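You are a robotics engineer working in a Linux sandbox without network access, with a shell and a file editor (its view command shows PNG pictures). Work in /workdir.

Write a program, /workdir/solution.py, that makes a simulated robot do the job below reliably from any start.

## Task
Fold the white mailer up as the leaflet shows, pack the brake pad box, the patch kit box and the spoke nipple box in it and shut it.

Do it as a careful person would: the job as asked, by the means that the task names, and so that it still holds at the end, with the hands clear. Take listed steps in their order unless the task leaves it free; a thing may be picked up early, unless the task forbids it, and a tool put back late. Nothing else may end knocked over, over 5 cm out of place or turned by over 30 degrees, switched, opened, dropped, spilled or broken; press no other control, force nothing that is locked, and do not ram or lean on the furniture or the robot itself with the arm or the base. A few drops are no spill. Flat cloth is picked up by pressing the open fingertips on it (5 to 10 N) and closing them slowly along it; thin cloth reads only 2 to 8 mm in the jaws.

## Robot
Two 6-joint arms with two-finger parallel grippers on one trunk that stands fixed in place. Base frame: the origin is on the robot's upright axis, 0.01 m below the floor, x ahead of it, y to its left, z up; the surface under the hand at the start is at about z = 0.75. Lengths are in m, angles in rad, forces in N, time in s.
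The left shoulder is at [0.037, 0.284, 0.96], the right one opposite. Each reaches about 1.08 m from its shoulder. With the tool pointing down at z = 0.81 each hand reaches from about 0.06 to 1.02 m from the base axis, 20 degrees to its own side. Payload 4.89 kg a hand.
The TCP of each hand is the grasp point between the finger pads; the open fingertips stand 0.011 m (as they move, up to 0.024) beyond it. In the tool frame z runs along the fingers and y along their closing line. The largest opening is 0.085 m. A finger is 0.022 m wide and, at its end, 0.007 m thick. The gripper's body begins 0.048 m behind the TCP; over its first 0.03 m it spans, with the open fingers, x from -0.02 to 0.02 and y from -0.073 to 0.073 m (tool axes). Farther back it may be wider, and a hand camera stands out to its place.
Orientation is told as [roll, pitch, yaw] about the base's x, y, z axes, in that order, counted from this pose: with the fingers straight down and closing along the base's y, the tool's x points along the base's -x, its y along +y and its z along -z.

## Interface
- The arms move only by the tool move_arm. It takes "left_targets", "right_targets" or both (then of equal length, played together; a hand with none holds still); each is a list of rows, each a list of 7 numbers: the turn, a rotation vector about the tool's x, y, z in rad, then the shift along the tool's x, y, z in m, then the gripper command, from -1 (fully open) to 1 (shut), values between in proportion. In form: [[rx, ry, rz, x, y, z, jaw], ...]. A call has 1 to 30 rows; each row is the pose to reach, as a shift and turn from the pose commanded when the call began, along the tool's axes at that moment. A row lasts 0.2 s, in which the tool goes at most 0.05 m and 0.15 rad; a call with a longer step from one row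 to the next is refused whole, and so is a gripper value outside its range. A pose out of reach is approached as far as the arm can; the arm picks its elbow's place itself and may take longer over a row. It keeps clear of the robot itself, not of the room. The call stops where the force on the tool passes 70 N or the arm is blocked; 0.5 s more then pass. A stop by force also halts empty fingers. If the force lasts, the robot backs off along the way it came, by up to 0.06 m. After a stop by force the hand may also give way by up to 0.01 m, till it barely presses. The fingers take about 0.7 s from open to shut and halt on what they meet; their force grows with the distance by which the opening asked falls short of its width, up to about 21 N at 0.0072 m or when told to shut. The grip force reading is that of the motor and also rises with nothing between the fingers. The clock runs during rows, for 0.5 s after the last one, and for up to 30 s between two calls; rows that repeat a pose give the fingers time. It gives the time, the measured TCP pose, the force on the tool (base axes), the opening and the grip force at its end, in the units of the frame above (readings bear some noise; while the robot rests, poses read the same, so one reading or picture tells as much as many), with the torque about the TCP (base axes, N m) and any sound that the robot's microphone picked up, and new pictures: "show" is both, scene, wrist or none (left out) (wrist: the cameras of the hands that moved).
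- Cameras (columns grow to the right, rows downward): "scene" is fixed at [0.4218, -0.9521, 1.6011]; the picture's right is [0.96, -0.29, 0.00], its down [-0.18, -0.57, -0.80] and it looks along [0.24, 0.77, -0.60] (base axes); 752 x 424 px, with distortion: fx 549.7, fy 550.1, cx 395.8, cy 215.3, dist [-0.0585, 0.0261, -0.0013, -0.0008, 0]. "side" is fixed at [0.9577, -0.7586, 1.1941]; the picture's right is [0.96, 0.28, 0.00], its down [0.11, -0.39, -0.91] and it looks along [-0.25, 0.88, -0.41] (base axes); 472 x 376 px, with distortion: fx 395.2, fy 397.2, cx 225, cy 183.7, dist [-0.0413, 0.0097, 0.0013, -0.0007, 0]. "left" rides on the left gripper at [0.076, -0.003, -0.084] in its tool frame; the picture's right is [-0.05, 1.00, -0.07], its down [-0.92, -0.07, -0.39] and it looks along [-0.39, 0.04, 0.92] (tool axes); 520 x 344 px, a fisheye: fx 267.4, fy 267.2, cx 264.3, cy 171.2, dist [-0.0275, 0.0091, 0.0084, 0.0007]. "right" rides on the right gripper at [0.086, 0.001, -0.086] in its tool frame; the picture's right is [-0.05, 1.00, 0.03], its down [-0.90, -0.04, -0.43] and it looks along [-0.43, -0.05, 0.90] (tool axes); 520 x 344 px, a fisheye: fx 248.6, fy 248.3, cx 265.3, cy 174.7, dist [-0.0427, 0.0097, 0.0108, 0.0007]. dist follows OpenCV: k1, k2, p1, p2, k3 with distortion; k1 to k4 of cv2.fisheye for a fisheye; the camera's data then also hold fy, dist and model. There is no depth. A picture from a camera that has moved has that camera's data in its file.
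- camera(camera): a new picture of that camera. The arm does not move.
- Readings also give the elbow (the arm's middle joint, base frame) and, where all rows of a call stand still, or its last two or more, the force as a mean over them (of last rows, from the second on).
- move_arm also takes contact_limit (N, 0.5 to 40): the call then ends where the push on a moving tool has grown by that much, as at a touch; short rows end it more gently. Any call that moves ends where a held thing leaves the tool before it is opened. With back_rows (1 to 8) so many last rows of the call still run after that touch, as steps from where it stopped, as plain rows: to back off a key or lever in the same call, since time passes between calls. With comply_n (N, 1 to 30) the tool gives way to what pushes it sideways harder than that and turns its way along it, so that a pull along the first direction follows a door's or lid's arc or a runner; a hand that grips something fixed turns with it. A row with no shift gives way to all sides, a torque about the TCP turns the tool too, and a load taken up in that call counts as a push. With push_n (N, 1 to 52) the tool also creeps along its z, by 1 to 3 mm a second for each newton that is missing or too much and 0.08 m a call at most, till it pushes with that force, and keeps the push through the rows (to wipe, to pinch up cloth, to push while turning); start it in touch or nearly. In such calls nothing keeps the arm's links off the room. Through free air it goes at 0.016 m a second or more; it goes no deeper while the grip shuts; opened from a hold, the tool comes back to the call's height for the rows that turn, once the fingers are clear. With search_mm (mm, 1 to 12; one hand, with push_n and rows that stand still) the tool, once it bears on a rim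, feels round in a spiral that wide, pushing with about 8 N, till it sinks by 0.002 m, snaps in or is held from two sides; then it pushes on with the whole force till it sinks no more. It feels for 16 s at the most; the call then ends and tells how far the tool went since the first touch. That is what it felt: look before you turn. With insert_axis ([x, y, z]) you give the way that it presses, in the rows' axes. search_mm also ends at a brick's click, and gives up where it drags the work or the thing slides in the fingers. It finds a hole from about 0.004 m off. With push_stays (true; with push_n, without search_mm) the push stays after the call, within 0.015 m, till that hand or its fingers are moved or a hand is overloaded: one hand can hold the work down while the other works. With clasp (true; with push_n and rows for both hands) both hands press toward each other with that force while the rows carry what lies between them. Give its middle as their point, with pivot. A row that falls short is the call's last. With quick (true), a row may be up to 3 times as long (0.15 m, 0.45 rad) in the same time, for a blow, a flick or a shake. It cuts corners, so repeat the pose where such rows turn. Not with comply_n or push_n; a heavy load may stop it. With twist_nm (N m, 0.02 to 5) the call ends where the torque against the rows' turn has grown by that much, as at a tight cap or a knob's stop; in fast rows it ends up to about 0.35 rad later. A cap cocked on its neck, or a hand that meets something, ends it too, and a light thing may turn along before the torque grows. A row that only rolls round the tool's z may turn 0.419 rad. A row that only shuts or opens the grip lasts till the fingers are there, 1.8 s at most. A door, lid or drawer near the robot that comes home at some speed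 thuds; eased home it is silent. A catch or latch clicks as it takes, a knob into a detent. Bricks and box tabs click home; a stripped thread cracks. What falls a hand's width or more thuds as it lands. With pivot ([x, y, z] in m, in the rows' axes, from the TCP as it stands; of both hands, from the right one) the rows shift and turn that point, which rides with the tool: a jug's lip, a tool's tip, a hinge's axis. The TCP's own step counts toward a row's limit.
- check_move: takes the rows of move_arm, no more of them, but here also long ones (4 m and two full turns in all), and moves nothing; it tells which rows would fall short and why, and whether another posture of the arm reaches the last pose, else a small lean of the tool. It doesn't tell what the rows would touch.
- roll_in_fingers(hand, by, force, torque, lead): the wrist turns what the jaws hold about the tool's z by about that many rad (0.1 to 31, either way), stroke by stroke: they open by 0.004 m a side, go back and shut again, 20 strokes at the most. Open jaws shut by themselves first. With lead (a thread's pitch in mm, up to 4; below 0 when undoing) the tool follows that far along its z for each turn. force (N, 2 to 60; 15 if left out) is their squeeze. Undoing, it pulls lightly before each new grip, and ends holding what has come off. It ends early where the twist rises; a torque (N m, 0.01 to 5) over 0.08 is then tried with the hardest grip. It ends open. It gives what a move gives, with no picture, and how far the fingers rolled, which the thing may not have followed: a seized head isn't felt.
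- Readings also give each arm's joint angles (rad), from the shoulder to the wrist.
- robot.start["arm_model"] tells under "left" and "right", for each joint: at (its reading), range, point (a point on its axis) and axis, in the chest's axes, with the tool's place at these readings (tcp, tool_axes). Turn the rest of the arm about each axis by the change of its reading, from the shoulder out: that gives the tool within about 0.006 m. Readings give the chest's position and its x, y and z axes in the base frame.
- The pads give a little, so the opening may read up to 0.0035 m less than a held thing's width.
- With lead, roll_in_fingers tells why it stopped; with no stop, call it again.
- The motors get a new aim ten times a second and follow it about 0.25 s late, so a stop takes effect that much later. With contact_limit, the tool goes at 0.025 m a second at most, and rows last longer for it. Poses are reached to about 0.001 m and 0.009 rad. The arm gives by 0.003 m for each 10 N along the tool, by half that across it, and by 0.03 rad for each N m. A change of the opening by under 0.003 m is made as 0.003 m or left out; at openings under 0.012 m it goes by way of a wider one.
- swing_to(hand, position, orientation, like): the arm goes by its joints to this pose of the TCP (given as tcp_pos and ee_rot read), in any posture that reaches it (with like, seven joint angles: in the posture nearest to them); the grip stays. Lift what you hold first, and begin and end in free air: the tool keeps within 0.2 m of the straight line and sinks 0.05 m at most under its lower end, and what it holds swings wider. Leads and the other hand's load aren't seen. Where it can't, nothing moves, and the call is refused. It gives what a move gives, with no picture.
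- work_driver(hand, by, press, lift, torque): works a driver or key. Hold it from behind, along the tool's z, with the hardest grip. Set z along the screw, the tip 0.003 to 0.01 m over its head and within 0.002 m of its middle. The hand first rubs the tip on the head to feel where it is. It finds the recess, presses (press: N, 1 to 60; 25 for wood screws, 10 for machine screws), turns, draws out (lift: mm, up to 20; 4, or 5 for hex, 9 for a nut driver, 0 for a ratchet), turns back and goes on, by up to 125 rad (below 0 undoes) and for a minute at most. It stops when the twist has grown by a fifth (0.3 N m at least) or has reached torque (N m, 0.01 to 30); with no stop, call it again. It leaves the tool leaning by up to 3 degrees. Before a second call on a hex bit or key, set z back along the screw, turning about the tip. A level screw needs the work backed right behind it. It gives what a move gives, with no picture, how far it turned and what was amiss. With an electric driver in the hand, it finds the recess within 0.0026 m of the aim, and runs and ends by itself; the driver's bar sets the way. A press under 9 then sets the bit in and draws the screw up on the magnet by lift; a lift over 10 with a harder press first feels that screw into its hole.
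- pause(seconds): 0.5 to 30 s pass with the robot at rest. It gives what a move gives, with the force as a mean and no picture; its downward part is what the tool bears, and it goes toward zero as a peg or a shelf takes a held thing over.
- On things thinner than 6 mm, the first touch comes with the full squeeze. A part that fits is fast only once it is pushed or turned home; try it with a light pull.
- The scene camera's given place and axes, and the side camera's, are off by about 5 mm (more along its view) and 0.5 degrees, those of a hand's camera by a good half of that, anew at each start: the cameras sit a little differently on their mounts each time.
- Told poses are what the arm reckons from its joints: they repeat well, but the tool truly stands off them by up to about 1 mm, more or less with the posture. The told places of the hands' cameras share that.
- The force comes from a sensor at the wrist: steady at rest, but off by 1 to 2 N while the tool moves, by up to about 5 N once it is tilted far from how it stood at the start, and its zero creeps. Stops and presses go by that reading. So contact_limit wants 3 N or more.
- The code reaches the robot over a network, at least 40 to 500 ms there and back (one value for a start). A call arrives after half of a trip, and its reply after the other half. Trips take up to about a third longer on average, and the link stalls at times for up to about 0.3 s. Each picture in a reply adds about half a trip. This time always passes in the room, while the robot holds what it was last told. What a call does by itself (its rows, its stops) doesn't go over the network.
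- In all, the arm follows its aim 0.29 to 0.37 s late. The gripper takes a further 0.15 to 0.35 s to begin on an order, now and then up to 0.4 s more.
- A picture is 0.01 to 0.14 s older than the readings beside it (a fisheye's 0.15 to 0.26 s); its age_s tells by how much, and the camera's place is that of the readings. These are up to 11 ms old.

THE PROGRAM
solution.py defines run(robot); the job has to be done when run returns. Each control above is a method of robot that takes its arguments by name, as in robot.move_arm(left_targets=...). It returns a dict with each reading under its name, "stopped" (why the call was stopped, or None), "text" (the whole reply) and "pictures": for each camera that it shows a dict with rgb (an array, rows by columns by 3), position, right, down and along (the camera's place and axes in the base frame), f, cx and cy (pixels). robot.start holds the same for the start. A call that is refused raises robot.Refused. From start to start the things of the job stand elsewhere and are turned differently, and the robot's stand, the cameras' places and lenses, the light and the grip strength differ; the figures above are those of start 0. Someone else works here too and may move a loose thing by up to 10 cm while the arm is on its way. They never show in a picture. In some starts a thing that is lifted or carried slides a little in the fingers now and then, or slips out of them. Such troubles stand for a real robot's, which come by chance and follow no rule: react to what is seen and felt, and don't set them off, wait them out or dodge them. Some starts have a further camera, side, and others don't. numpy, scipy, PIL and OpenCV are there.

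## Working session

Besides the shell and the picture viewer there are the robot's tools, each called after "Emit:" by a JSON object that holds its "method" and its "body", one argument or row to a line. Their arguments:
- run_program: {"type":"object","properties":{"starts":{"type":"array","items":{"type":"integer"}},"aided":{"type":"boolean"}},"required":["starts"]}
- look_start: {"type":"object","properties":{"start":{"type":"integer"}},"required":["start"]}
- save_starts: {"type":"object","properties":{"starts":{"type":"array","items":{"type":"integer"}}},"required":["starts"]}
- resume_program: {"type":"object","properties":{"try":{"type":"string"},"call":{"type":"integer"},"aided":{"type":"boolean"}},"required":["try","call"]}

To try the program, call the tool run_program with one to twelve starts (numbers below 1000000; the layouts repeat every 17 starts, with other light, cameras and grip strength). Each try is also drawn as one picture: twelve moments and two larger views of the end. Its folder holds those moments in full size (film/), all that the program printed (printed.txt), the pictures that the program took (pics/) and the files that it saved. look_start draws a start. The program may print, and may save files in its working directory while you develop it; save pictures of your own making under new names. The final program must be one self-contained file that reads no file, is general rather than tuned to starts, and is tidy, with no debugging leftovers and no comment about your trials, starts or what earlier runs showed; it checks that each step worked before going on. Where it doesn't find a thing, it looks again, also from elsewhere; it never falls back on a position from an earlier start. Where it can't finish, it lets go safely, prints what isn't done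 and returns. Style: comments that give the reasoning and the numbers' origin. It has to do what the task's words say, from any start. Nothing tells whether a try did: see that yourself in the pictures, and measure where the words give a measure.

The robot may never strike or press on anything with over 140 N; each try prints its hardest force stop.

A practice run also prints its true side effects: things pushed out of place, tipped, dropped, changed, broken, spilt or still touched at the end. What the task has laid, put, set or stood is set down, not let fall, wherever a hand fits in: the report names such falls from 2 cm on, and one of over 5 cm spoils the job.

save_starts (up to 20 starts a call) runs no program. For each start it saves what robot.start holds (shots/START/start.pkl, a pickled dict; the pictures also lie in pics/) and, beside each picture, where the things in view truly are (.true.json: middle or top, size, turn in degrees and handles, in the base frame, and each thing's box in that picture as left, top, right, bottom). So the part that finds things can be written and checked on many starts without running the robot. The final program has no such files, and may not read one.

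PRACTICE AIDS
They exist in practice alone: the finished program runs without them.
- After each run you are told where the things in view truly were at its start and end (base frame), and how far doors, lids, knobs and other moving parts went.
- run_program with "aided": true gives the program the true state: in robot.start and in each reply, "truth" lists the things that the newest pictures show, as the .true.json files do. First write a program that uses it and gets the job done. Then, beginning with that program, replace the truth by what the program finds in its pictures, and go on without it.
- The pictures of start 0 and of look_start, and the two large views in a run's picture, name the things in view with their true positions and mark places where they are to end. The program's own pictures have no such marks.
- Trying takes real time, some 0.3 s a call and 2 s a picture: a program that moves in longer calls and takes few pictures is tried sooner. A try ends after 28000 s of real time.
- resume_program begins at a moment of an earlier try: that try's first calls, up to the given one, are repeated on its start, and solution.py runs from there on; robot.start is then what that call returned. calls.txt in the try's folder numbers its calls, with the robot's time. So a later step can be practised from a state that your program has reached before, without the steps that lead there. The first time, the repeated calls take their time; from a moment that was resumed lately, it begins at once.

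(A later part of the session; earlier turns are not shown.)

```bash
        arms.go(s, [(vec(40, s * 220, 200), tool(s, out=50, spin=90), 40)], within=40)
        if self.mailer[name] < 30:
            arms.go(s, [backed(pinching(0, 40), 75), pinching(0, 40)])
            arms.grip(s, 0)
            arms.move(s, [pinching(a) for a in span(0, 85, 7)], hold=2)
            arms.move(s, [pinching(a) for a in span(85, 48, 7)])
            arms.grip(s, 30)
            arms.go(s, [backed(pinching(48, 30), 65)], within=40)
        arms.go(s, [backed(pushing(20), 30), pushing(25)])
        arms.move(s, [pushing(a) for a in span(30, 95, 7)])
        # A last gap of 15 mm bends it by 163 degrees, from which it springs back to square.
        arms.move(s, [astride(*p) for p in ((15, 40), (28, 36), (36, 26), (38, 15 - 5 * attempt))],
                  step=5, hold=4)
        arms.move(s, [astride(38, gap)], step=4, hold=1)
        arms.go(s, [backed(astride(38, gap), 90)], step=10, within=40)
        self.look(s, {"lid": (-30, self.mailer["lid"], 10), name: (0, 91, 108)})

    def close_lid(self, s):
        """Forks the corner of lid and flap with open jaws. The rear finger lowers the lid, and
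        the front one tucks the flap under, so that its tip clears the front wall."""
        arms, gap = self.arms, 52

        def lid_point(opening, setback):
            return self.on_lid(opening, vec(1.5, s * 25, 109.5 - setback))

        def pressing(opening, setback, near=0, gap=gap):
            tip = lid_point(opening, setback) - gap / 2 * vec(cos(near), 0, sin(near))
            return tip, tool(s, near=near, spin=90), gap

        def forking(opening, angle):    # the front finger 28 mm down the flap
            across, _, along = about(Y, -angle) @ vec(1.5, 0, 28) - 1.5 * X
            slant = np.degrees(np.arcsin(-across / gap))
            return pressing(opening, gap * cos(slant) - along, slant - opening)

        opening = self.opening()
        start = pressing(opening + 5, 13, gap=85)
        arms.go(s, [arms.pose(s, 70 * UP), backed(start, 90), start])
        arms.move(s, [pressing(a, np.interp(a, (38, 85), (26, 13)), np.interp(a, (38, 70), (-9, 0)), 85)
                      for a in span(opening, 38, 5)])
        arms.move(s, [pressing(38, 26, -9, g) for g in span(85, gap, 5)], hold=1)
        # The tip passes the wall with the lid 31 degrees open, if bent by more than 106.
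        arms.move(s, [forking(38, a) for a in span(self.mailer["flap"], 116, 4)])
        arms.move(s, [forking(a, np.interp(a, (19, 26), (108, 116))) for a in span(38, 19, 2)])
        arms.move(s, [pressing(19, 20)], step=5)
        arms.feel(s, [pressing(a, 20) for a in span(19, -4, 2)], limit=8)
        arms.wait(5)
        arms.go(s, [arms.pose(s, 20 * UP)], step=3, within=40)
        arms.go(s, [arms.pose(s, 50 * UP)], within=40)

    def shut(self):
        def flap_poses(s):
            return [backed(self.flap_grip(s, 100, 0), 75), self.flap_grip(s, 128, 120),
                    backed(self.flap_grip(s, 90, 66), 65)]

        first = self.handy(flap_poses, LEFT)
        for s in (first, -first):
            self.hold_front(-s)
            self.look(s, {"lid": (-30, self.mailer["lid"], 15)})
            insist("bending the flap", lambda _: self.bend_flap(s), lambda: self.mailer["flap"] > 45)
            insist(f"bending the {SIDE[s]} wing", lambda attempt: self.bend_wing(s, attempt),
                   lambda: self.mailer[SIDE[s] + " wing"] > 87)
            self.let_go(-s, 35)
            self.look(-s)
        s = self.handy(lambda s: [(vec(45, s * 25, 250), tool(s, spin=90), 85)], LEFT)
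        # Two fingertips on the side wall's outer edge hold the box and leave the lid its way.
        self.pin(-s, (vec(0, -s * 96, 72), tool(-s, out=30, spin=90), 75), 14)
        self.close_lid(s)
        self.let_go(-s)
        self.park(-s)
        self.look(s, {"lid": (0, 90, 93), "flap": (45, 88, 110)})
        if self.opening() > 4:
            raise GiveUp("the lid doesn't stay shut")


class Job(Folder, Packer, Shutter):
    def withdraw(self):
        """Lets go of everything and raises both hands."""
        for s in SIDE:
            self.arms.anchor(s)
            self.arms.grip(s, min(self.arms.gap(s) + 15, 85))
            self.arms.feel(s, [backed(self.arms.pose(s), 100)], limit=20)


def run(robot):
    job = Job(robot)
    steps = [("finding the mailer", job.find_blank), ("folding it", job.fold_tray),
             ("packing it", job.pack), ("shutting it", job.shut)]
    for index, (_, step) in enumerate(steps):
        try:
            step()
        except (GiveUp, robot.Refused) as reason:
            print(f"Stopped, because {reason}. Not done:", ", ".join(name for name, _ in steps[index:]))
            job.withdraw()
            return
    print("The mailer is folded, packed and shut.")
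E
cd .. && cat > harness.py <<'E'

# ======== development harness
import pickle,builtins,sys,time as _time
np.set_printoptions(precision=1,suppress=True,linewidth=200)
_log=open('log.txt','w')
def log(*a): builtins.print(*a,file=_log,flush=True)
LONG={'front':'front wall','back':'back wall','lid':'lid','flap':'tuck flap'}
for _h in SIDE.values(): LONG.update({_h+' front ear':_h+' front ear',_h+' back ear':_h+' back ear',_h+' wing':_h+' lid wing',_h+' outer':_h+' outer wall',_h+' top':_h+' wall top',_h+' inner':_h+' inner wall'})
def sh(k): return {'front':'F','back':'B','lid':'Lid','flap':'T'}.get(k) or ''.join(w[0] for w in k.split()[:-1])+k.split()[-1][0].upper()
FLAT={**{k:0. for k in PANELS},'x':550.,'y':0.,'z':741.,'yaw':0.}
#TRUESTATE
class Spy:
    def __init__(o,r): o.r=r; o.start=r.start; o.Refused=r.Refused; o.n=OFFSET; o.T={}; o.old={}; o.pics=[]; o.states={}; o.upd(r.start)
    def upd(o,r):
        o.seen=[t['name'] for t in r.get('truth') or []]; o.T.update({t['name']:t for t in r.get('truth') or []})
    def __getattr__(o,k):
        def f(**kw):
            j=o.job; o.states[o.n]=pickle.dumps((j.mailer,j.mounts,j.whites,j.cartons,j.arms.aims))
            r=getattr(o.r,k)(**kw); o.n+=1
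            if k!='check_move': o.upd(r)
            return r
        return f
    def changes(o):
        a=o.job.arms; d={sh(k):round(o.T['white mailer '+v]['now']) for k,v in LONG.items() if 'white mailer '+v in o.seen}
        out=[f'{k}={v}' for k,v in d.items() if abs(o.old.get(k,0)-v)>1]; o.old.update({k:v for k,v in d.items() if abs(o.old.get(k,0)-v)>1})
        for k in('white mailer',*CARTONS):
            if k in o.seen:
                t=o.T[k]; v=vec(*np.array(t['centre'])*1000,t['yaw'],t['tilt'])
                if k in o.old and np.abs(v-o.old[k]).max()>1.5: out.append(f"{k[:5]}={np.round(a.frame.T@(v[:3]-a.origin)).astype(int)}{(v[3]-o.job.mailer['yaw']+90*(k!='white mailer'))%180-90:.0f}/{v[4]:.0f}"); o.old[k]=v
                o.old.setdefault(k,v)
        return ' '.join(out)
def where():
    f=sys._getframe(2)
    while f.f_code.co_name in('go','feel','grip','press','_move','look','spot','view','_look'): f=f.f_back
    return f'{f.f_code.co_name}:{f.f_lineno}'
_m=Arms.move
def _move(a,s,*p,**k):
    r=_m(a,s,*p,**k)
    log(f"[{SPY.n}|{a.reading['time']:.0f}] {where()} {SIDE[s][0]}{a.tip(s)} F{a.force(s)} g{a.gap(s):.1f}/{a.reading[SIDE[s]+'_grip_force']:.0f}",SPY.changes(),a.reading.get('heard') or '',('STOP '+a.reading['text'].split('hand): ')[-1][:40]) if r else '')
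    return r
Arms.move=_move
_v=Bench.view
def _view(j,s):
    v=_v(j,s); v.index=len(SPY.pics); SPY.pics.append(dict(n=SPY.n,tag=where(),hand=s,pic=v.picture,blocks=j.arms.blocks(s),truth=dict(SPY.T),seen=SPY.seen,mount=j.mounts[s],white=j.whites.get(s),mailer=dict(j.mailer))); return v
Bench.view=_view
_t=track_mailer
def track_mailer(views,state,ranges,*more):
    t0=_time.time(); fit=_t(views,state,ranges,*more); SPY.pics[-1].update(prior=state,ranges=ranges,fit=fit,views=[v.index for v in views])
    msg=f"  LOOK {SPY.n} {where()} {_time.time()-t0:.0f}s "+(f"q{quality(views,mailer_parts(fit)):.2f} "+' '.join(f'{sh(k)}={fit[k]:.0f}' for k in ranges)+f" d{vec(*[fit[k]-state[k] for k in('x','y','yaw')])}" if fit else 'NONE')
    if SPY.seen:
        tr=truestate(SPY.T,state['z'],fit or state,SPY.seen); SPY.pics[-1]['true']=tr
        if fit: msg+=f" ERR{vec(*[fit[k]-tr[k] for k in('x','y','yaw')])} "+' '.join(f'{sh(k)}:{fit[k]:.0f}/{tr[k]:.0f}' for k in LONG if abs(fit[k]-tr[k])>2.5)
        if USE_TRUTH: fit=tr
    log(msg); return fit
_c=find_carton
def find_carton(view,white,name,level,*more):
    fit=_c(view,white,name,level,*more); K=('x','y','yaw','length','width'); j=SPY.job
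    msg=f"  SPOT {SPY.n} {name[:5]} "+(f"{vec(*j.local(fit),fit['length'],fit['width'])}" if fit else 'NONE')
    if name in SPY.seen:
        t=SPY.T[name]; c=np.array(t['centre'])*1000; tr=dict(x=c[0],y=c[1],z=level(c),yaw=t['yaw'],length=t['size'][0]*1000,width=t['size'][1]*1000,height=16)
        if fit: e=vec(*[fit[k]-tr[k] for k in K]); e[2]=(e[2]+90)%180-90; msg+=f' ERR{e}'
        else: msg+=f' true {vec(*j.local(tr))}'
        if USE_TRUTH and (not fit or np.abs(e).max()>3): fit=tr
    elif USE_TRUTH: fit=None
    log(msg); return fit
_J=Job.__init__
def _init(j,r):
    _J(j,r); r.job=j
    if RESUME:
        m,j.mounts,j.whites,j.cartons,j.arms.aims=pickle.loads(RESUME); j.adopt(m)
Job.__init__=_init
_run=run
def run(robot):
    global SPY
    SPY=Spy(robot)
    try: main(SPY)
    finally: pickle.dump(SPY.pics,open('pics.pkl','wb')); pickle.dump(SPY.states,open('states.pkl','wb'))
def main(robot): _run(robot)
E
cat > mk.py <<'E'
# usage: mk.py final | mk.py T|V [run call "code"]
import sys,pickle,py_compile
src=''.join(open(f'src/{f}.py').read() for f in('a_geom','b_view','c_arms','d_job'))
if sys.argv[1]!='final':
    dv=open('dv.py').read(); ts=dv[dv.index('def truestate'):]
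    src+=f"\nUSE_TRUTH={sys.argv[1]=='T'}; OFFSET=0; RESUME=None\n"+open('harness.py').read().replace('#TRUESTATE',ts)
    if len(sys.argv)>4:
        n=int(sys.argv[3]); src+=f"OFFSET={n}; RESUME={pickle.load(open(f'runs/{sys.argv[2]}/states.pkl','rb'))[n]!r}\n"
    if len(sys.argv)>2: src+="def main(robot):\n    j=Job(robot); a=j.arms\n"+''.join('    '+l+'\n' for l in sys.argv[-1].split('\n'))
open('solution.py','w').write(src); py_compile.compile('solution.py',doraise=True)
E
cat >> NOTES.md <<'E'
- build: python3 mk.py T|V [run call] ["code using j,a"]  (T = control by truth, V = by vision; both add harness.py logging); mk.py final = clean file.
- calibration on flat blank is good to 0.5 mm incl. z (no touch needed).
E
python3 mk.py T; cat > fake.py <<'E'
# dry run of the job with an ideal robot, to catch slips of the pen
exec(''.join(open(f'src/{f}.py').read() for f in('a_geom','b_view','c_arms','d_job')))
class Fake:
    Refused=KeyError
    def __init__(o):
        o.P={h:[vec(.55,.2*s,1),tool(1),.085] for s,h in SIDE.items()}; o.t=0; o.n=0; o.start=o.rd()
    def rd(o):
        r={'stopped':None,'text':'','time':o.t,'heard':'click'}
        for h,(p,R,g) in o.P.items(): r.update({h+'_tcp_pos':p,h+'_ee_rot':Rotation.from_matrix(R@tool(1).T).as_euler('xyz'),h+'_finger_gap':g,h+'_contact_force':[0,0,0],h+'_grip_force':4})
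        return r
    def move_arm(o,**k):
        for h in o.P:
            if h+'_targets' in k:
                T=np.array(k[h+'_targets']); d=np.diff(np.vstack([np.zeros(7),T]),axis=0); assert np.linalg.norm(d[:,3:6],axis=1).max()<.05
                p,R,g=o.P[h]; o.P[h]=[p+R@T[-1,3:6],R@Rotation.from_rotvec(T[-1,:3]).as_matrix(),(1-T[-1,6])*.0425]; o.t+=.2*len(T)+.8; o.n+=1
        return o.rd()
    def check_move(o,**k): return {'text':''}
    def pause(o,seconds): o.t+=seconds; return o.rd()
def look(j,s,e=None): j.park(s); j.adopt({**j.mailer,**{k:v[1] for k,v in (e or {}).items()}}); j.looks=getattr(j,'looks',0)+1
Bench.look=look
r=Fake(); j=Job(r); j.adopt(j.mailer); j.fold_tray(); print(r.t,r.n,j.looks); j.shut(); print(r.t,r.n,j.looks)
E
python3 fake.py; cat > t7.py <<'E'
exec(open('dv.py').read())
for d in glob.glob('runs/027*'):
    P=pickle.load(open(d+'/pics.pkl','rb')); mt={s:np.zeros(6) for s in SIDE}
    C=[p for p in P if p['tag']=='cal']; vs=[View(p['pic'],p['hand'],mt[p['hand']],p['blocks']) for p in C]
    st=refine(vs,mailer_parts,truestate(C[-1]['truth'],740),dict(x=20,y=20,yaw=5,z=15),widths=(6,4,2.5,1.5,1,1),calibrate=True)
    spots = np.array(list(product(span(-40, 200, 20), span(-70, 70, 20), [3])))@about(UP,st['yaw']).T+(st['x'],st['y'],st['z'])
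    wh={v.hand:np.median(v.rgb[v.cell(v.project(spots))],axis=0) for v in vs}
    for p in P[:22]:
        if p['tag']=='touch' or p['tag'][:3]=='hel': continue
        v=View(p['pic'],p['hand'],mt[p['hand']],p['blocks']); o=p['tag'][:9]
        for n in CARTONS:
            f=find_carton(v,wh[v.hand],n,lambda q:st['z']+3*(q is not None and np.hypot(q[0]-st['x'],q[1]-st['y'])<100)); t=p['truth'].get(n)
            if f and t: o+=f" {n[:3]}{vec(f['x']-t['centre'][0]*1000,f['y']-t['centre'][1]*1000,(f['yaw']-t['yaw']+90)%180-90,f['length']-t['size'][0]*1000,f['width']-t['size'][1]*1000)}{quality([v],carton_parts(f)):.2f}"
            elif n in p['seen']: o+=f' {n[:3]}-'
        print(re.sub(' +',' ',o))
E
time python3 t7.py | grep -v "^cal$"
```

```text
396.99999999999994 158 20
547.4000000000002 223 28
cal bra- pat- spo-
cal bra- pat[ 0.8 3.3 -0. -6.5 -0.7]0.45 spo[ 0.1 1.4 -0.1 -0.1 -0.9]0.44
cal bra- pat[ 2.6 0.6 1.3 -2.7 -2.6]0.36 spo[ 1.3 -0. 1.7 -0.2 -0.6]0.27
cal bra- pat- spo-
cal bra- pat- spo-
cal bra- pat[ 1.3 0.6 0.7 -1.2 -0. ]0.49 spo-
cal bra[-0.5 -1.2 0. -3. -1.7]0.36 pat[ 1.2 4.4 0.6 -7.5 -0.9]0.43 spo[ 0.7 1.7 1.2 -0.2 -0.3]0.42
cal bra- pat[ 1.2 1.9 0.7 -2. -1.4]0.47 spo-
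cal bra- pat[-0.5 1.7 -0.8 -3. -0.2]0.38 spo[-1.2 -0.1 0.5 -2.6 0.2]0.34
cal bra[-0.5 -6.6 -1.3 -6.8 -2. ]0.42 pat[ 0.1 1.1 -0.1 -1.1 -0.1]0.46 spo[-0.3 0.2 0.5 -1.7 -0.2]0.44
cal bra- pat- spo-
cal bra- pat[ 1. -0.1 0.6 -1.2 -0.7]0.43 spo[ 0.3 -1.8 -0.6 -0.5 -0.2]0.41
cal bra[ 0. -3.9 -0.2 -5. -2.2]0.45 pat- spo-
cal bra[ 14.6 -40.7 -3. -2.8 -2.6]0.14 pat- spo-
cal bra- pat[ 0.3 -0.3 -0.3 -0.3 -0.3]0.45 spo[ 0. -1.8 -1.7 -0.4 0.3]0.44
cal bra- pat[-0.7 -0.1 -1. -1.2 0.2]0.44 spo[-1.4 -0.7 -2.3 -1.9 -0.1]0.45
box brake bra[ 0.1 -0.1 -0.5 -1.6 -1.2]0.47 pat- spo-
low brake bra[ 0.5 0.4 -0.4 -1.2 -1.1]0.49 pat- spo-
put brake bra[ 0.2 0. -0.5 -1.6 -5.6]0.43 pat- spo[ 0.3 -1.3 0.1 -0.5 -0.2]0.38
box patch bra[ 1.7 -9. 2.2 -6.8 -3.6]0.26 pat[ 0.3 0.1 -0.6 -1.2 -0.4]0.50 spo[-0.1 -1. -1. -1.1 -0.2]0.47
low patch bra- pat[ 0.2 0.5 -0.6 -0.8 -0.2]0.51 spo[ 0.2 -0.7 -0.9 -1.3 -0.1]0.47
put patch bra[ 0.3 -0.3 -0.5 -1.6 -5.5]0.41 pat[ 0.8 -0.8 0.1 -0.7 -5.4]0.41 spo[ 0.2 -1.8 -1.2 -0.2 0. ]0.42
box patch bra[ 0.2 0.1 -0.5 -1.8 -5.5]0.40 pat[ 0.8 -0.5 0.1 -0.5 -5.4]0.41 spo[ 0.4 -1.8 -1.7 0.1 0.1]0.41
low patch bra[ -4.9 2.1 -0.3 -12.2 -4.8]0.35 pat[ -2.6 -10.5 0.2 -1.4 1. ]0.25 spo-
put patch bra[ 0.2 -0.3 -0.6 -1.7 -5.6]0.39 pat[ 0.7 -0.4 -0.2 -0.5 -5.6]0.41 spo[-0.5 -0.6 -0.7 -0.9 -0. ]0.43
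box patch bra[ 0.4 -0.4 -0.5 -1.9 -5.5]0.41 pat[ 1. -0.5 -0.2 -0.5 -5.6]0.40 spo[ 0.2 -1.4 -0.9 -0.5 0.1]0.42
cal bra- pat[-0.3 5.6 0.1 -2.4 -2.5]0.35 spo[-1.6 4. 0.9 -2.4 -2.3]0.30
cal bra[-1. -3.4 -1.7 -1.5 -0.6]0.42 pat[-0.5 1.4 0.4 -0.6 -2.1]0.46 spo[ 0.7 1.6 0.8 -0.3 -1.3]0.46
cal bra- pat- spo[ 1.3 2.6 1.4 -2.8 -2.4]0.43
cal bra- pat[-0. 3.2 0.2 -1.2 -2. ]0.42 spo-
cal bra[-0.9 1.2 -0.3 -0.1 -0.2]0.49 pat- spo[-2.4 5.7 -0.4 -5.8 -1.2]0.46
cal bra- pat- spo-
cal bra- pat[-0.6 3.2 0.1 -1.5 -2.2]0.47 spo-
cal bra- pat[ 0.1 4.9 0.3 -2.7 -2.4]0.45 spo-
box brake bra[-0.2 -0.2 -0.2 -0.3 -0.1]0.49 pat- spo-
low brake bra[-0.3 -0.5 -0. -0.2 -0.1]0.50 pat- spo-
put brake bra[ 0.4 -0. 0.4 -0.3 -0.8]0.45 pat[ 0.1 4.3 0.1 -1.8 -2.4]0.41 spo[-25. 53.3 -89.2 -5.7 -2.5]0.24
box patch bra- pat[-0.2 0.5 0.1 -0.7 -1.1]0.49 spo[-0.3 1.3 -0.2 -0. -0.8]0.47
low patch bra- pat[-14.7 11.5 -1.1 -0.9 -1.6]0.47 spo[ 0. 1.3 -0.4 -0. -0.6]0.47
put patch bra[ 0. 0.1 0.1 -0.6 -0.6]0.43 pat- spo-
box patch bra- pat[-0.4 0.7 -0.1 -0.5 -1. ]0.47 spo[ 0.3 1.7 -0.4 0. -0.6]0.46
low patch bra- pat[-0.4 1. -0.1 -0.1 -0.9]0.52 spo[ 0.1 2.1 -0.2 0.4 -1.4]0.50
put patch bra[-0.8 0. 0.2 -0.5 -0.6]0.42 pat[-0.5 -0. 0. -1.2 -1.6]0.44 spo-
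box spoke bra- pat- spo[-0.2 0.4 -0.2 -0.3 -0.4]0.48
real	0m44.979s
user	0m44.383s
sys	0m0.451s
```

```bash
cd /workdir && wc -l src/*.py harness.py mk.py && cat src/a_geom.py && cat src/c_arms.py
```

```text
  139 src/a_geom.py
  263 src/b_view.py
  163 src/c_arms.py
  687 src/d_job.py
   78 harness.py
   10 mk.py
 1340 total
import re
from itertools import product

import cv2
import numpy as np
from scipy.spatial.transform import Rotation

LEFT, RIGHT = 1, -1             # a side is also the sign of its y
BACK, FRONT = 1, -1             # an end is also the sign of its x
SIDE = {LEFT: "left", RIGHT: "right"}
END = {BACK: "back", FRONT: "front"}
X, Y, UP = np.eye(3)


def vec(*values):
    return np.array(values, float)


def sin(angle):
    return np.sin(np.radians(angle))


def cos(angle):
    return np.cos(np.radians(angle))


def about(axis, angle):
    """The matrix that turns by this angle about a unit axis."""
    return cv2.Rodrigues(np.radians(angle) * np.asarray(axis, float))[0]


def span(first, last, step):
    """Evenly spaced values from first to last, at most a step apart."""
    return np.linspace(first, last, int(np.ceil(abs(last - first) / step)) + 1)


# ---------------------------------------------------------------- shapes

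class Slab:
    """A convex outline with a thickness, and points along its edges."""

    def __init__(self, outline, thickness, step):
        corners = np.array([(x, y, 0) for x, y in outline], float)
        points, tangents = [], []
        normals, limits = [UP, -UP], [thickness / 2] * 2
        for a, b in zip(corners, np.roll(corners, -1, axis=0)):
            length = np.linalg.norm(b - a)
            count = int(round(length / step))
            for i, face in product(range(count), (1, -1)):
                points.append(a + (b - a) * (i + 0.5) / count + face * thickness / 2 * UP)
                tangents.append((b - a) / length)
            normal = np.cross(b - a, UP) / length
            normals.append(normal * np.sign(normal @ (a - corners.mean(0))))
            limits.append(normals[-1] @ a)
        self.points, self.tangents = np.array(points), np.array(tangents)
        # The solid is a shade smaller than its edges, so it can't hide those that face us.
        self.normals, self.limits = np.array(normals), np.array(limits) - thickness / 50

    def hides(self, eye, points):
        """Which of the points lie behind the slab, all in the slab's own frame."""
        rate = (points - eye) @ self.normals.T + 1e-12
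        crossing = (self.limits - self.normals @ eye) / rate
        enters = np.where(rate < 0, crossing, 0).max(1)
        leaves = np.where(rate > 0, crossing, 1).min(1)
        return enters < leaves


def blank_panels():
    """The blank as {name: (parent, point of the crease, way out from it, slab)}.

    The sizes are those of the die cut, measured in rectified pictures. The origin is the
    floor's middle, x runs toward the lid, and creases lie halfway through the 3 mm board.
    """
    def rectangle(x0, x1, y0, y1):
        return [(x0, y0), (x1, y0), (x1, y1), (x0, y1)]

    flap_half = [(230.9, 77), (270, 77), (284, 71), (290, 57)]
    rows = [("floor", None, 0, X, rectangle(-56.3, 56.3, -93.4, 93.4)),
            ("front", "floor", 56.3, -X, rectangle(-121, -56.3, -90, 90)),
            ("back", "floor", 56.3, X, rectangle(56.3, 121.4, -90, 90)),
            ("lid", "back", 121.4, X, rectangle(121.4, 230.9, -82.1, 82.1)),
            ("flap", "lid", 230.9, X, flap_half + [(x, -y) for x, y in flap_half[::-1]])]
    ear = [(60, 90), (60, 142), (103, 142), (117.5, 118), (118.8, 90)]
    wing = [(123.8, 82.1), (126, 92), (131.5, 104), (140.5, 116), (154, 128), (170, 138),
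            (205, 138), (224, 82.1)]
    for s, side in SIDE.items():
        for name, parent, crease, outline in (
                ("front ear", "front", 90, [(-x, y) for x, y in ear]),
                ("back ear", "back", 90, ear),
                ("wing", "lid", 82.1, wing),
                ("outer", "floor", 93.4, rectangle(-58, 58, 93.4, 158.3)),
                ("top", side + " outer", 158.3, rectangle(-53.5, 53.5, 158.3, 165.1)),
                ("inner", side + " top", 165.1,
                 [(-53.5, 165.1), (53.5, 165.1), (51, 227.8), (-51, 227.8)])):
            rows.append((f"{side} {name}", parent, crease, s * Y,
                         [(x, s * y) for x, y in outline]))
    return {name: (parent, crease * out, out, Slab(outline, 3, 8))
            for name, parent, crease, out, outline in rows}


PANELS = blank_panels()
CUBE = Slab([(-0.5, -0.5), (0.5, -0.5), (0.5, 0.5), (-0.5, 0.5)], 1, 0.1)


def mailer_parts(state):
    """The mailer as {name: (slab, axes, origin)} in the base frame.

    The state holds x, y and yaw of the floor, z of the table, and for each other panel
    the angle by which it is folded against its parent.
    """
    parts = {}
    for name, (parent, crease, out, slab) in PANELS.items():
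        if parent is None:
            axes, origin = about(UP, state["yaw"]), vec(state["x"], state["y"], state["z"] + 1.5)
        else:
            _, base_axes, base_origin = parts[parent]
            axes = base_axes @ about((out[1], -out[0], 0), state[name])
            origin = base_origin + (base_axes - axes) @ crease
        parts[name] = slab, axes, origin
    return parts


def telling(parts):
    """Which edge points show as true edges: a crease that lies flat is only a soft band."""
    marks = {name: np.ones(len(slab.points), bool) for name, (slab, _, _) in parts.items()}
    for name, (parent, crease, out, _) in PANELS.items():
        if name in parts and parent in parts and parts[name][1][:, 2] @ parts[parent][1][:, 2] > 0.9:
            for panel in (name, parent):
                marks[panel] &= np.abs((parts[panel][0].points - crease) @ out) > 0.1
    return np.hstack(list(marks.values()))


def edges_of(parts):
    """Points on the parts' edges, and for each a second one 1 mm along its edge."""
    points = np.vstack([slab.points @ axes.T + origin for slab, axes, origin in parts.values()])
    ways = np.vstack([slab.tangents @ axes.T for slab, axes, _ in parts.values()])
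    return points, points + ways / np.linalg.norm(ways, axis=1, keepdims=True)


# ---------------------------------------------------------------- moving

class GiveUp(Exception):
    """The job can't be carried on."""


def tool(side, out=0, near=0, spin=0, swing=0):
    """The tool's axes. With no angles it points down and closes along y, camera in front.

    spin rolls the camera toward the hand's own side (at 90 the jaws close along x), out
    leans the wrist to that side, near leans it to the front, swing turns all that about z.
    """
    return (about(UP, side * swing) @ about(Y, -near) @ about(X, -side * out)
            @ about(UP, -side * spin) @ np.diag([-1.0, 1, -1]))


def tip_length(gap):
    """How far the fingertips stand beyond the TCP: they swing on links of 57 mm."""
    return np.sqrt(57.15 ** 2 - (gap / 2 - 5) ** 2) - 32.9


def backed(pose, distance):
    """A pose drawn back along the fingers."""
    tip, axes, gap = pose
    return tip - distance * axes[:, 2], axes, gap


class Arms:
    """Both arms. A pose is (point between the fingertips, tool axes, gap of the jaws),
    given in the mailer's frame."""

    def __init__(self, robot):
        self.robot, self.reading = robot, robot.start
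        self.origin, self.frame = np.zeros(3), np.eye(3)
        self.heard = ""
        self.aims = {s: self.read(s) for s in SIDE}     # TCP, axes and gap, in the base frame

    def read(self, side):
        name = SIDE[side]
        axes = Rotation.from_euler("xyz", self.reading[name + "_ee_rot"]).as_matrix() @ tool(side)
        return 1000 * np.array(self.reading[name + "_tcp_pos"]), axes, self.gap(side)

    def gap(self, side):
        return 1000 * self.reading[SIDE[side] + "_finger_gap"]

    def force(self, side):
        return self.frame.T @ self.reading[SIDE[side] + "_contact_force"]

    def to_mailer(self, tcp, axes, gap):
        tip = tcp + tip_length(gap) * axes[:, 2]
        return self.frame.T @ (tip - self.origin), self.frame.T @ axes, gap

    def to_base(self, tip, axes, gap):
        axes = self.frame @ axes
        return self.origin + self.frame @ tip - tip_length(gap) * axes[:, 2], axes, gap

    def tip(self, side):
        return self.to_mailer(*self.read(side))[0]

    def pose(self, side, shift=0, gap=None):
        """The pose last asked for, shifted or with another gap."""
        tip, axes, old_gap = self.to_mailer(*self.aims[side])
        return tip + shift, axes, old_gap if gap is None else gap

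    def anchor(self, *sides):
        """Rows are relative, so reckoning on from the measured pose takes out the arm's error."""
        for side in sides:
            self.aims[side] = (*self.read(side)[:2], self.aims[side][2])

    def rows(self, side, poses, step):
        """A path cut into rows of at most step mm and 7.5 degrees, inside a row's limits."""
        rows, (tip, axes, gap) = [], self.pose(side)
        for next_tip, next_axes, next_gap in poses:
            turn = Rotation.from_matrix(axes.T @ next_axes).as_rotvec(degrees=True)
            count = max(np.linalg.norm(next_tip - tip) / step, np.linalg.norm(turn) / 7.5, 1)
            for k in np.linspace(0, 1, int(np.ceil(count)) + 1)[1:]:
                rows.append(self.to_base(tip + k * (next_tip - tip), axes @ about(turn, k),
                                         gap + k * (next_gap - gap)))
            tip, axes, gap = next_tip, next_axes, next_gap
        return rows

    def targets(self, side, rows):
        """Rows as the robot takes them: turns and shifts from the pose last asked for."""
        start, start_axes, _ = self.aims[side]
        table = [[*Rotation.from_matrix(start_axes.T @ axes).as_rotvec(),
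                  *start_axes.T @ (tcp - start) / 1000, np.clip(1 - gap / 42.5, -1, 1)]
                 for tcp, axes, gap in rows]
        return {SIDE[side] + "_targets": np.array(table).tolist()}

    def reaches(self, side, poses):
        rows = [self.to_base(*pose) for pose in poses]
        return "fall short" not in self.robot.check_move(**self.targets(side, rows))["text"]

    def move(self, side, poses, step=40, hold=0, laden=False, **options):
        """Follows a path, then holds still for some rows. Gives why it stopped, or None."""
        rows = self.rows(side, poses, step)
        rows += rows[-1:] * hold
        while rows:
            batch = rows[:30]
            self.reading = self.robot.move_arm(**self.targets(side, batch), **options)
            self.heard += str(self.reading.get("heard") or "")
            stopped = self.reading["stopped"]
            row = re.search(r"stopped in row (\d+)", self.reading["text"])
            done = min(int(row[1]), len(batch)) if row else len(batch)
            self.aims[side] = batch[done - 1]
            if stopped:
                self.anchor(*SIDE)
            elif "push_n" in options or self.shortfall(side) > 12:
                self.anchor(side)
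            if stopped and (laden or "left the tool" not in self.reading["text"]):
                return stopped
            rows = rows[done:]
            if stopped and rows:    # card that springs off a finger reads as a lost load: go on
                rows = self.rows(side, [self.to_mailer(*rows[0])], step) + rows[1:]
        return None

    def shortfall(self, side):
        return np.linalg.norm(self.read(side)[0] - self.aims[side][0])

    def go(self, side, poses, step=40, within=1.5):
        """Moves through free air, and makes sure of having arrived."""
        for _ in range(3):
            if self.move(side, poses, step, hold=1):
                raise GiveUp(f"the {SIDE[side]} arm met something on its way")
            self.anchor(side)
            miss, poses = np.linalg.norm(self.pose(side)[0] - poses[-1][0]), poses[-1:]
            if miss < within:
                return
        if miss > within + 8:
            raise GiveUp(f"the {SIDE[side]} arm doesn't reach")

    def feel(self, side, poses, step=5, limit=4):
        """Moves slowly, and tells whether a touch ended the move."""
        return bool(self.move(side, poses, step, contact_limit=limit))

    def grip(self, side, gap):
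        self.move(side, [self.pose(side, gap=gap)], hold=3)

    def press(self, side, force):
        """Presses straight down, and goes on pressing while the other hand works."""
        down = (self.aims[side][1].T @ -UP).tolist()
        self.move(side, [self.pose(side)], hold=4, push_n=force, push_stays=True, insert_axis=down)

    def wait(self, seconds):
        self.reading = self.robot.pause(seconds=seconds)

    def blocks(self, viewer):
        """Blocks round the parts of the hands that a hand's camera can see, as point clouds."""
        clouds = []
        for side in SIDE:
            tcp, axes, gap = self.read(side)
            # Half the size along the tool's x; its y from and to; height over the tips from and to.
            finger = [(12, gap / 2 - 1, gap / 2 + 9, 0, 40), (15, gap / 2 - 1, gap / 2 + 20, 38, 50),
                      (20, gap / 3, gap / 2 + 30, 48, 66), (21, 0, 66 + gap / 10, 66, 100)]
            sizes = [(x, f * y0, f * y1, z0, z1) for x, y0, y1, z0, z1 in finger for f in (1, -1)]
            if side != viewer:
                sizes += [(105, -45, 45, 100, 150), (60, -60, 60, 150, 330)]
            for x, y0, y1, z0, z1 in sizes:
                grid = product(*(np.linspace(*ends, 3) for ends in ((-x, x), (y0, y1), (-z0, -z1))))
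                clouds.append(tcp + (np.array(list(grid)) + tip_length(gap) * UP) @ axes.T)
        return clouds
```

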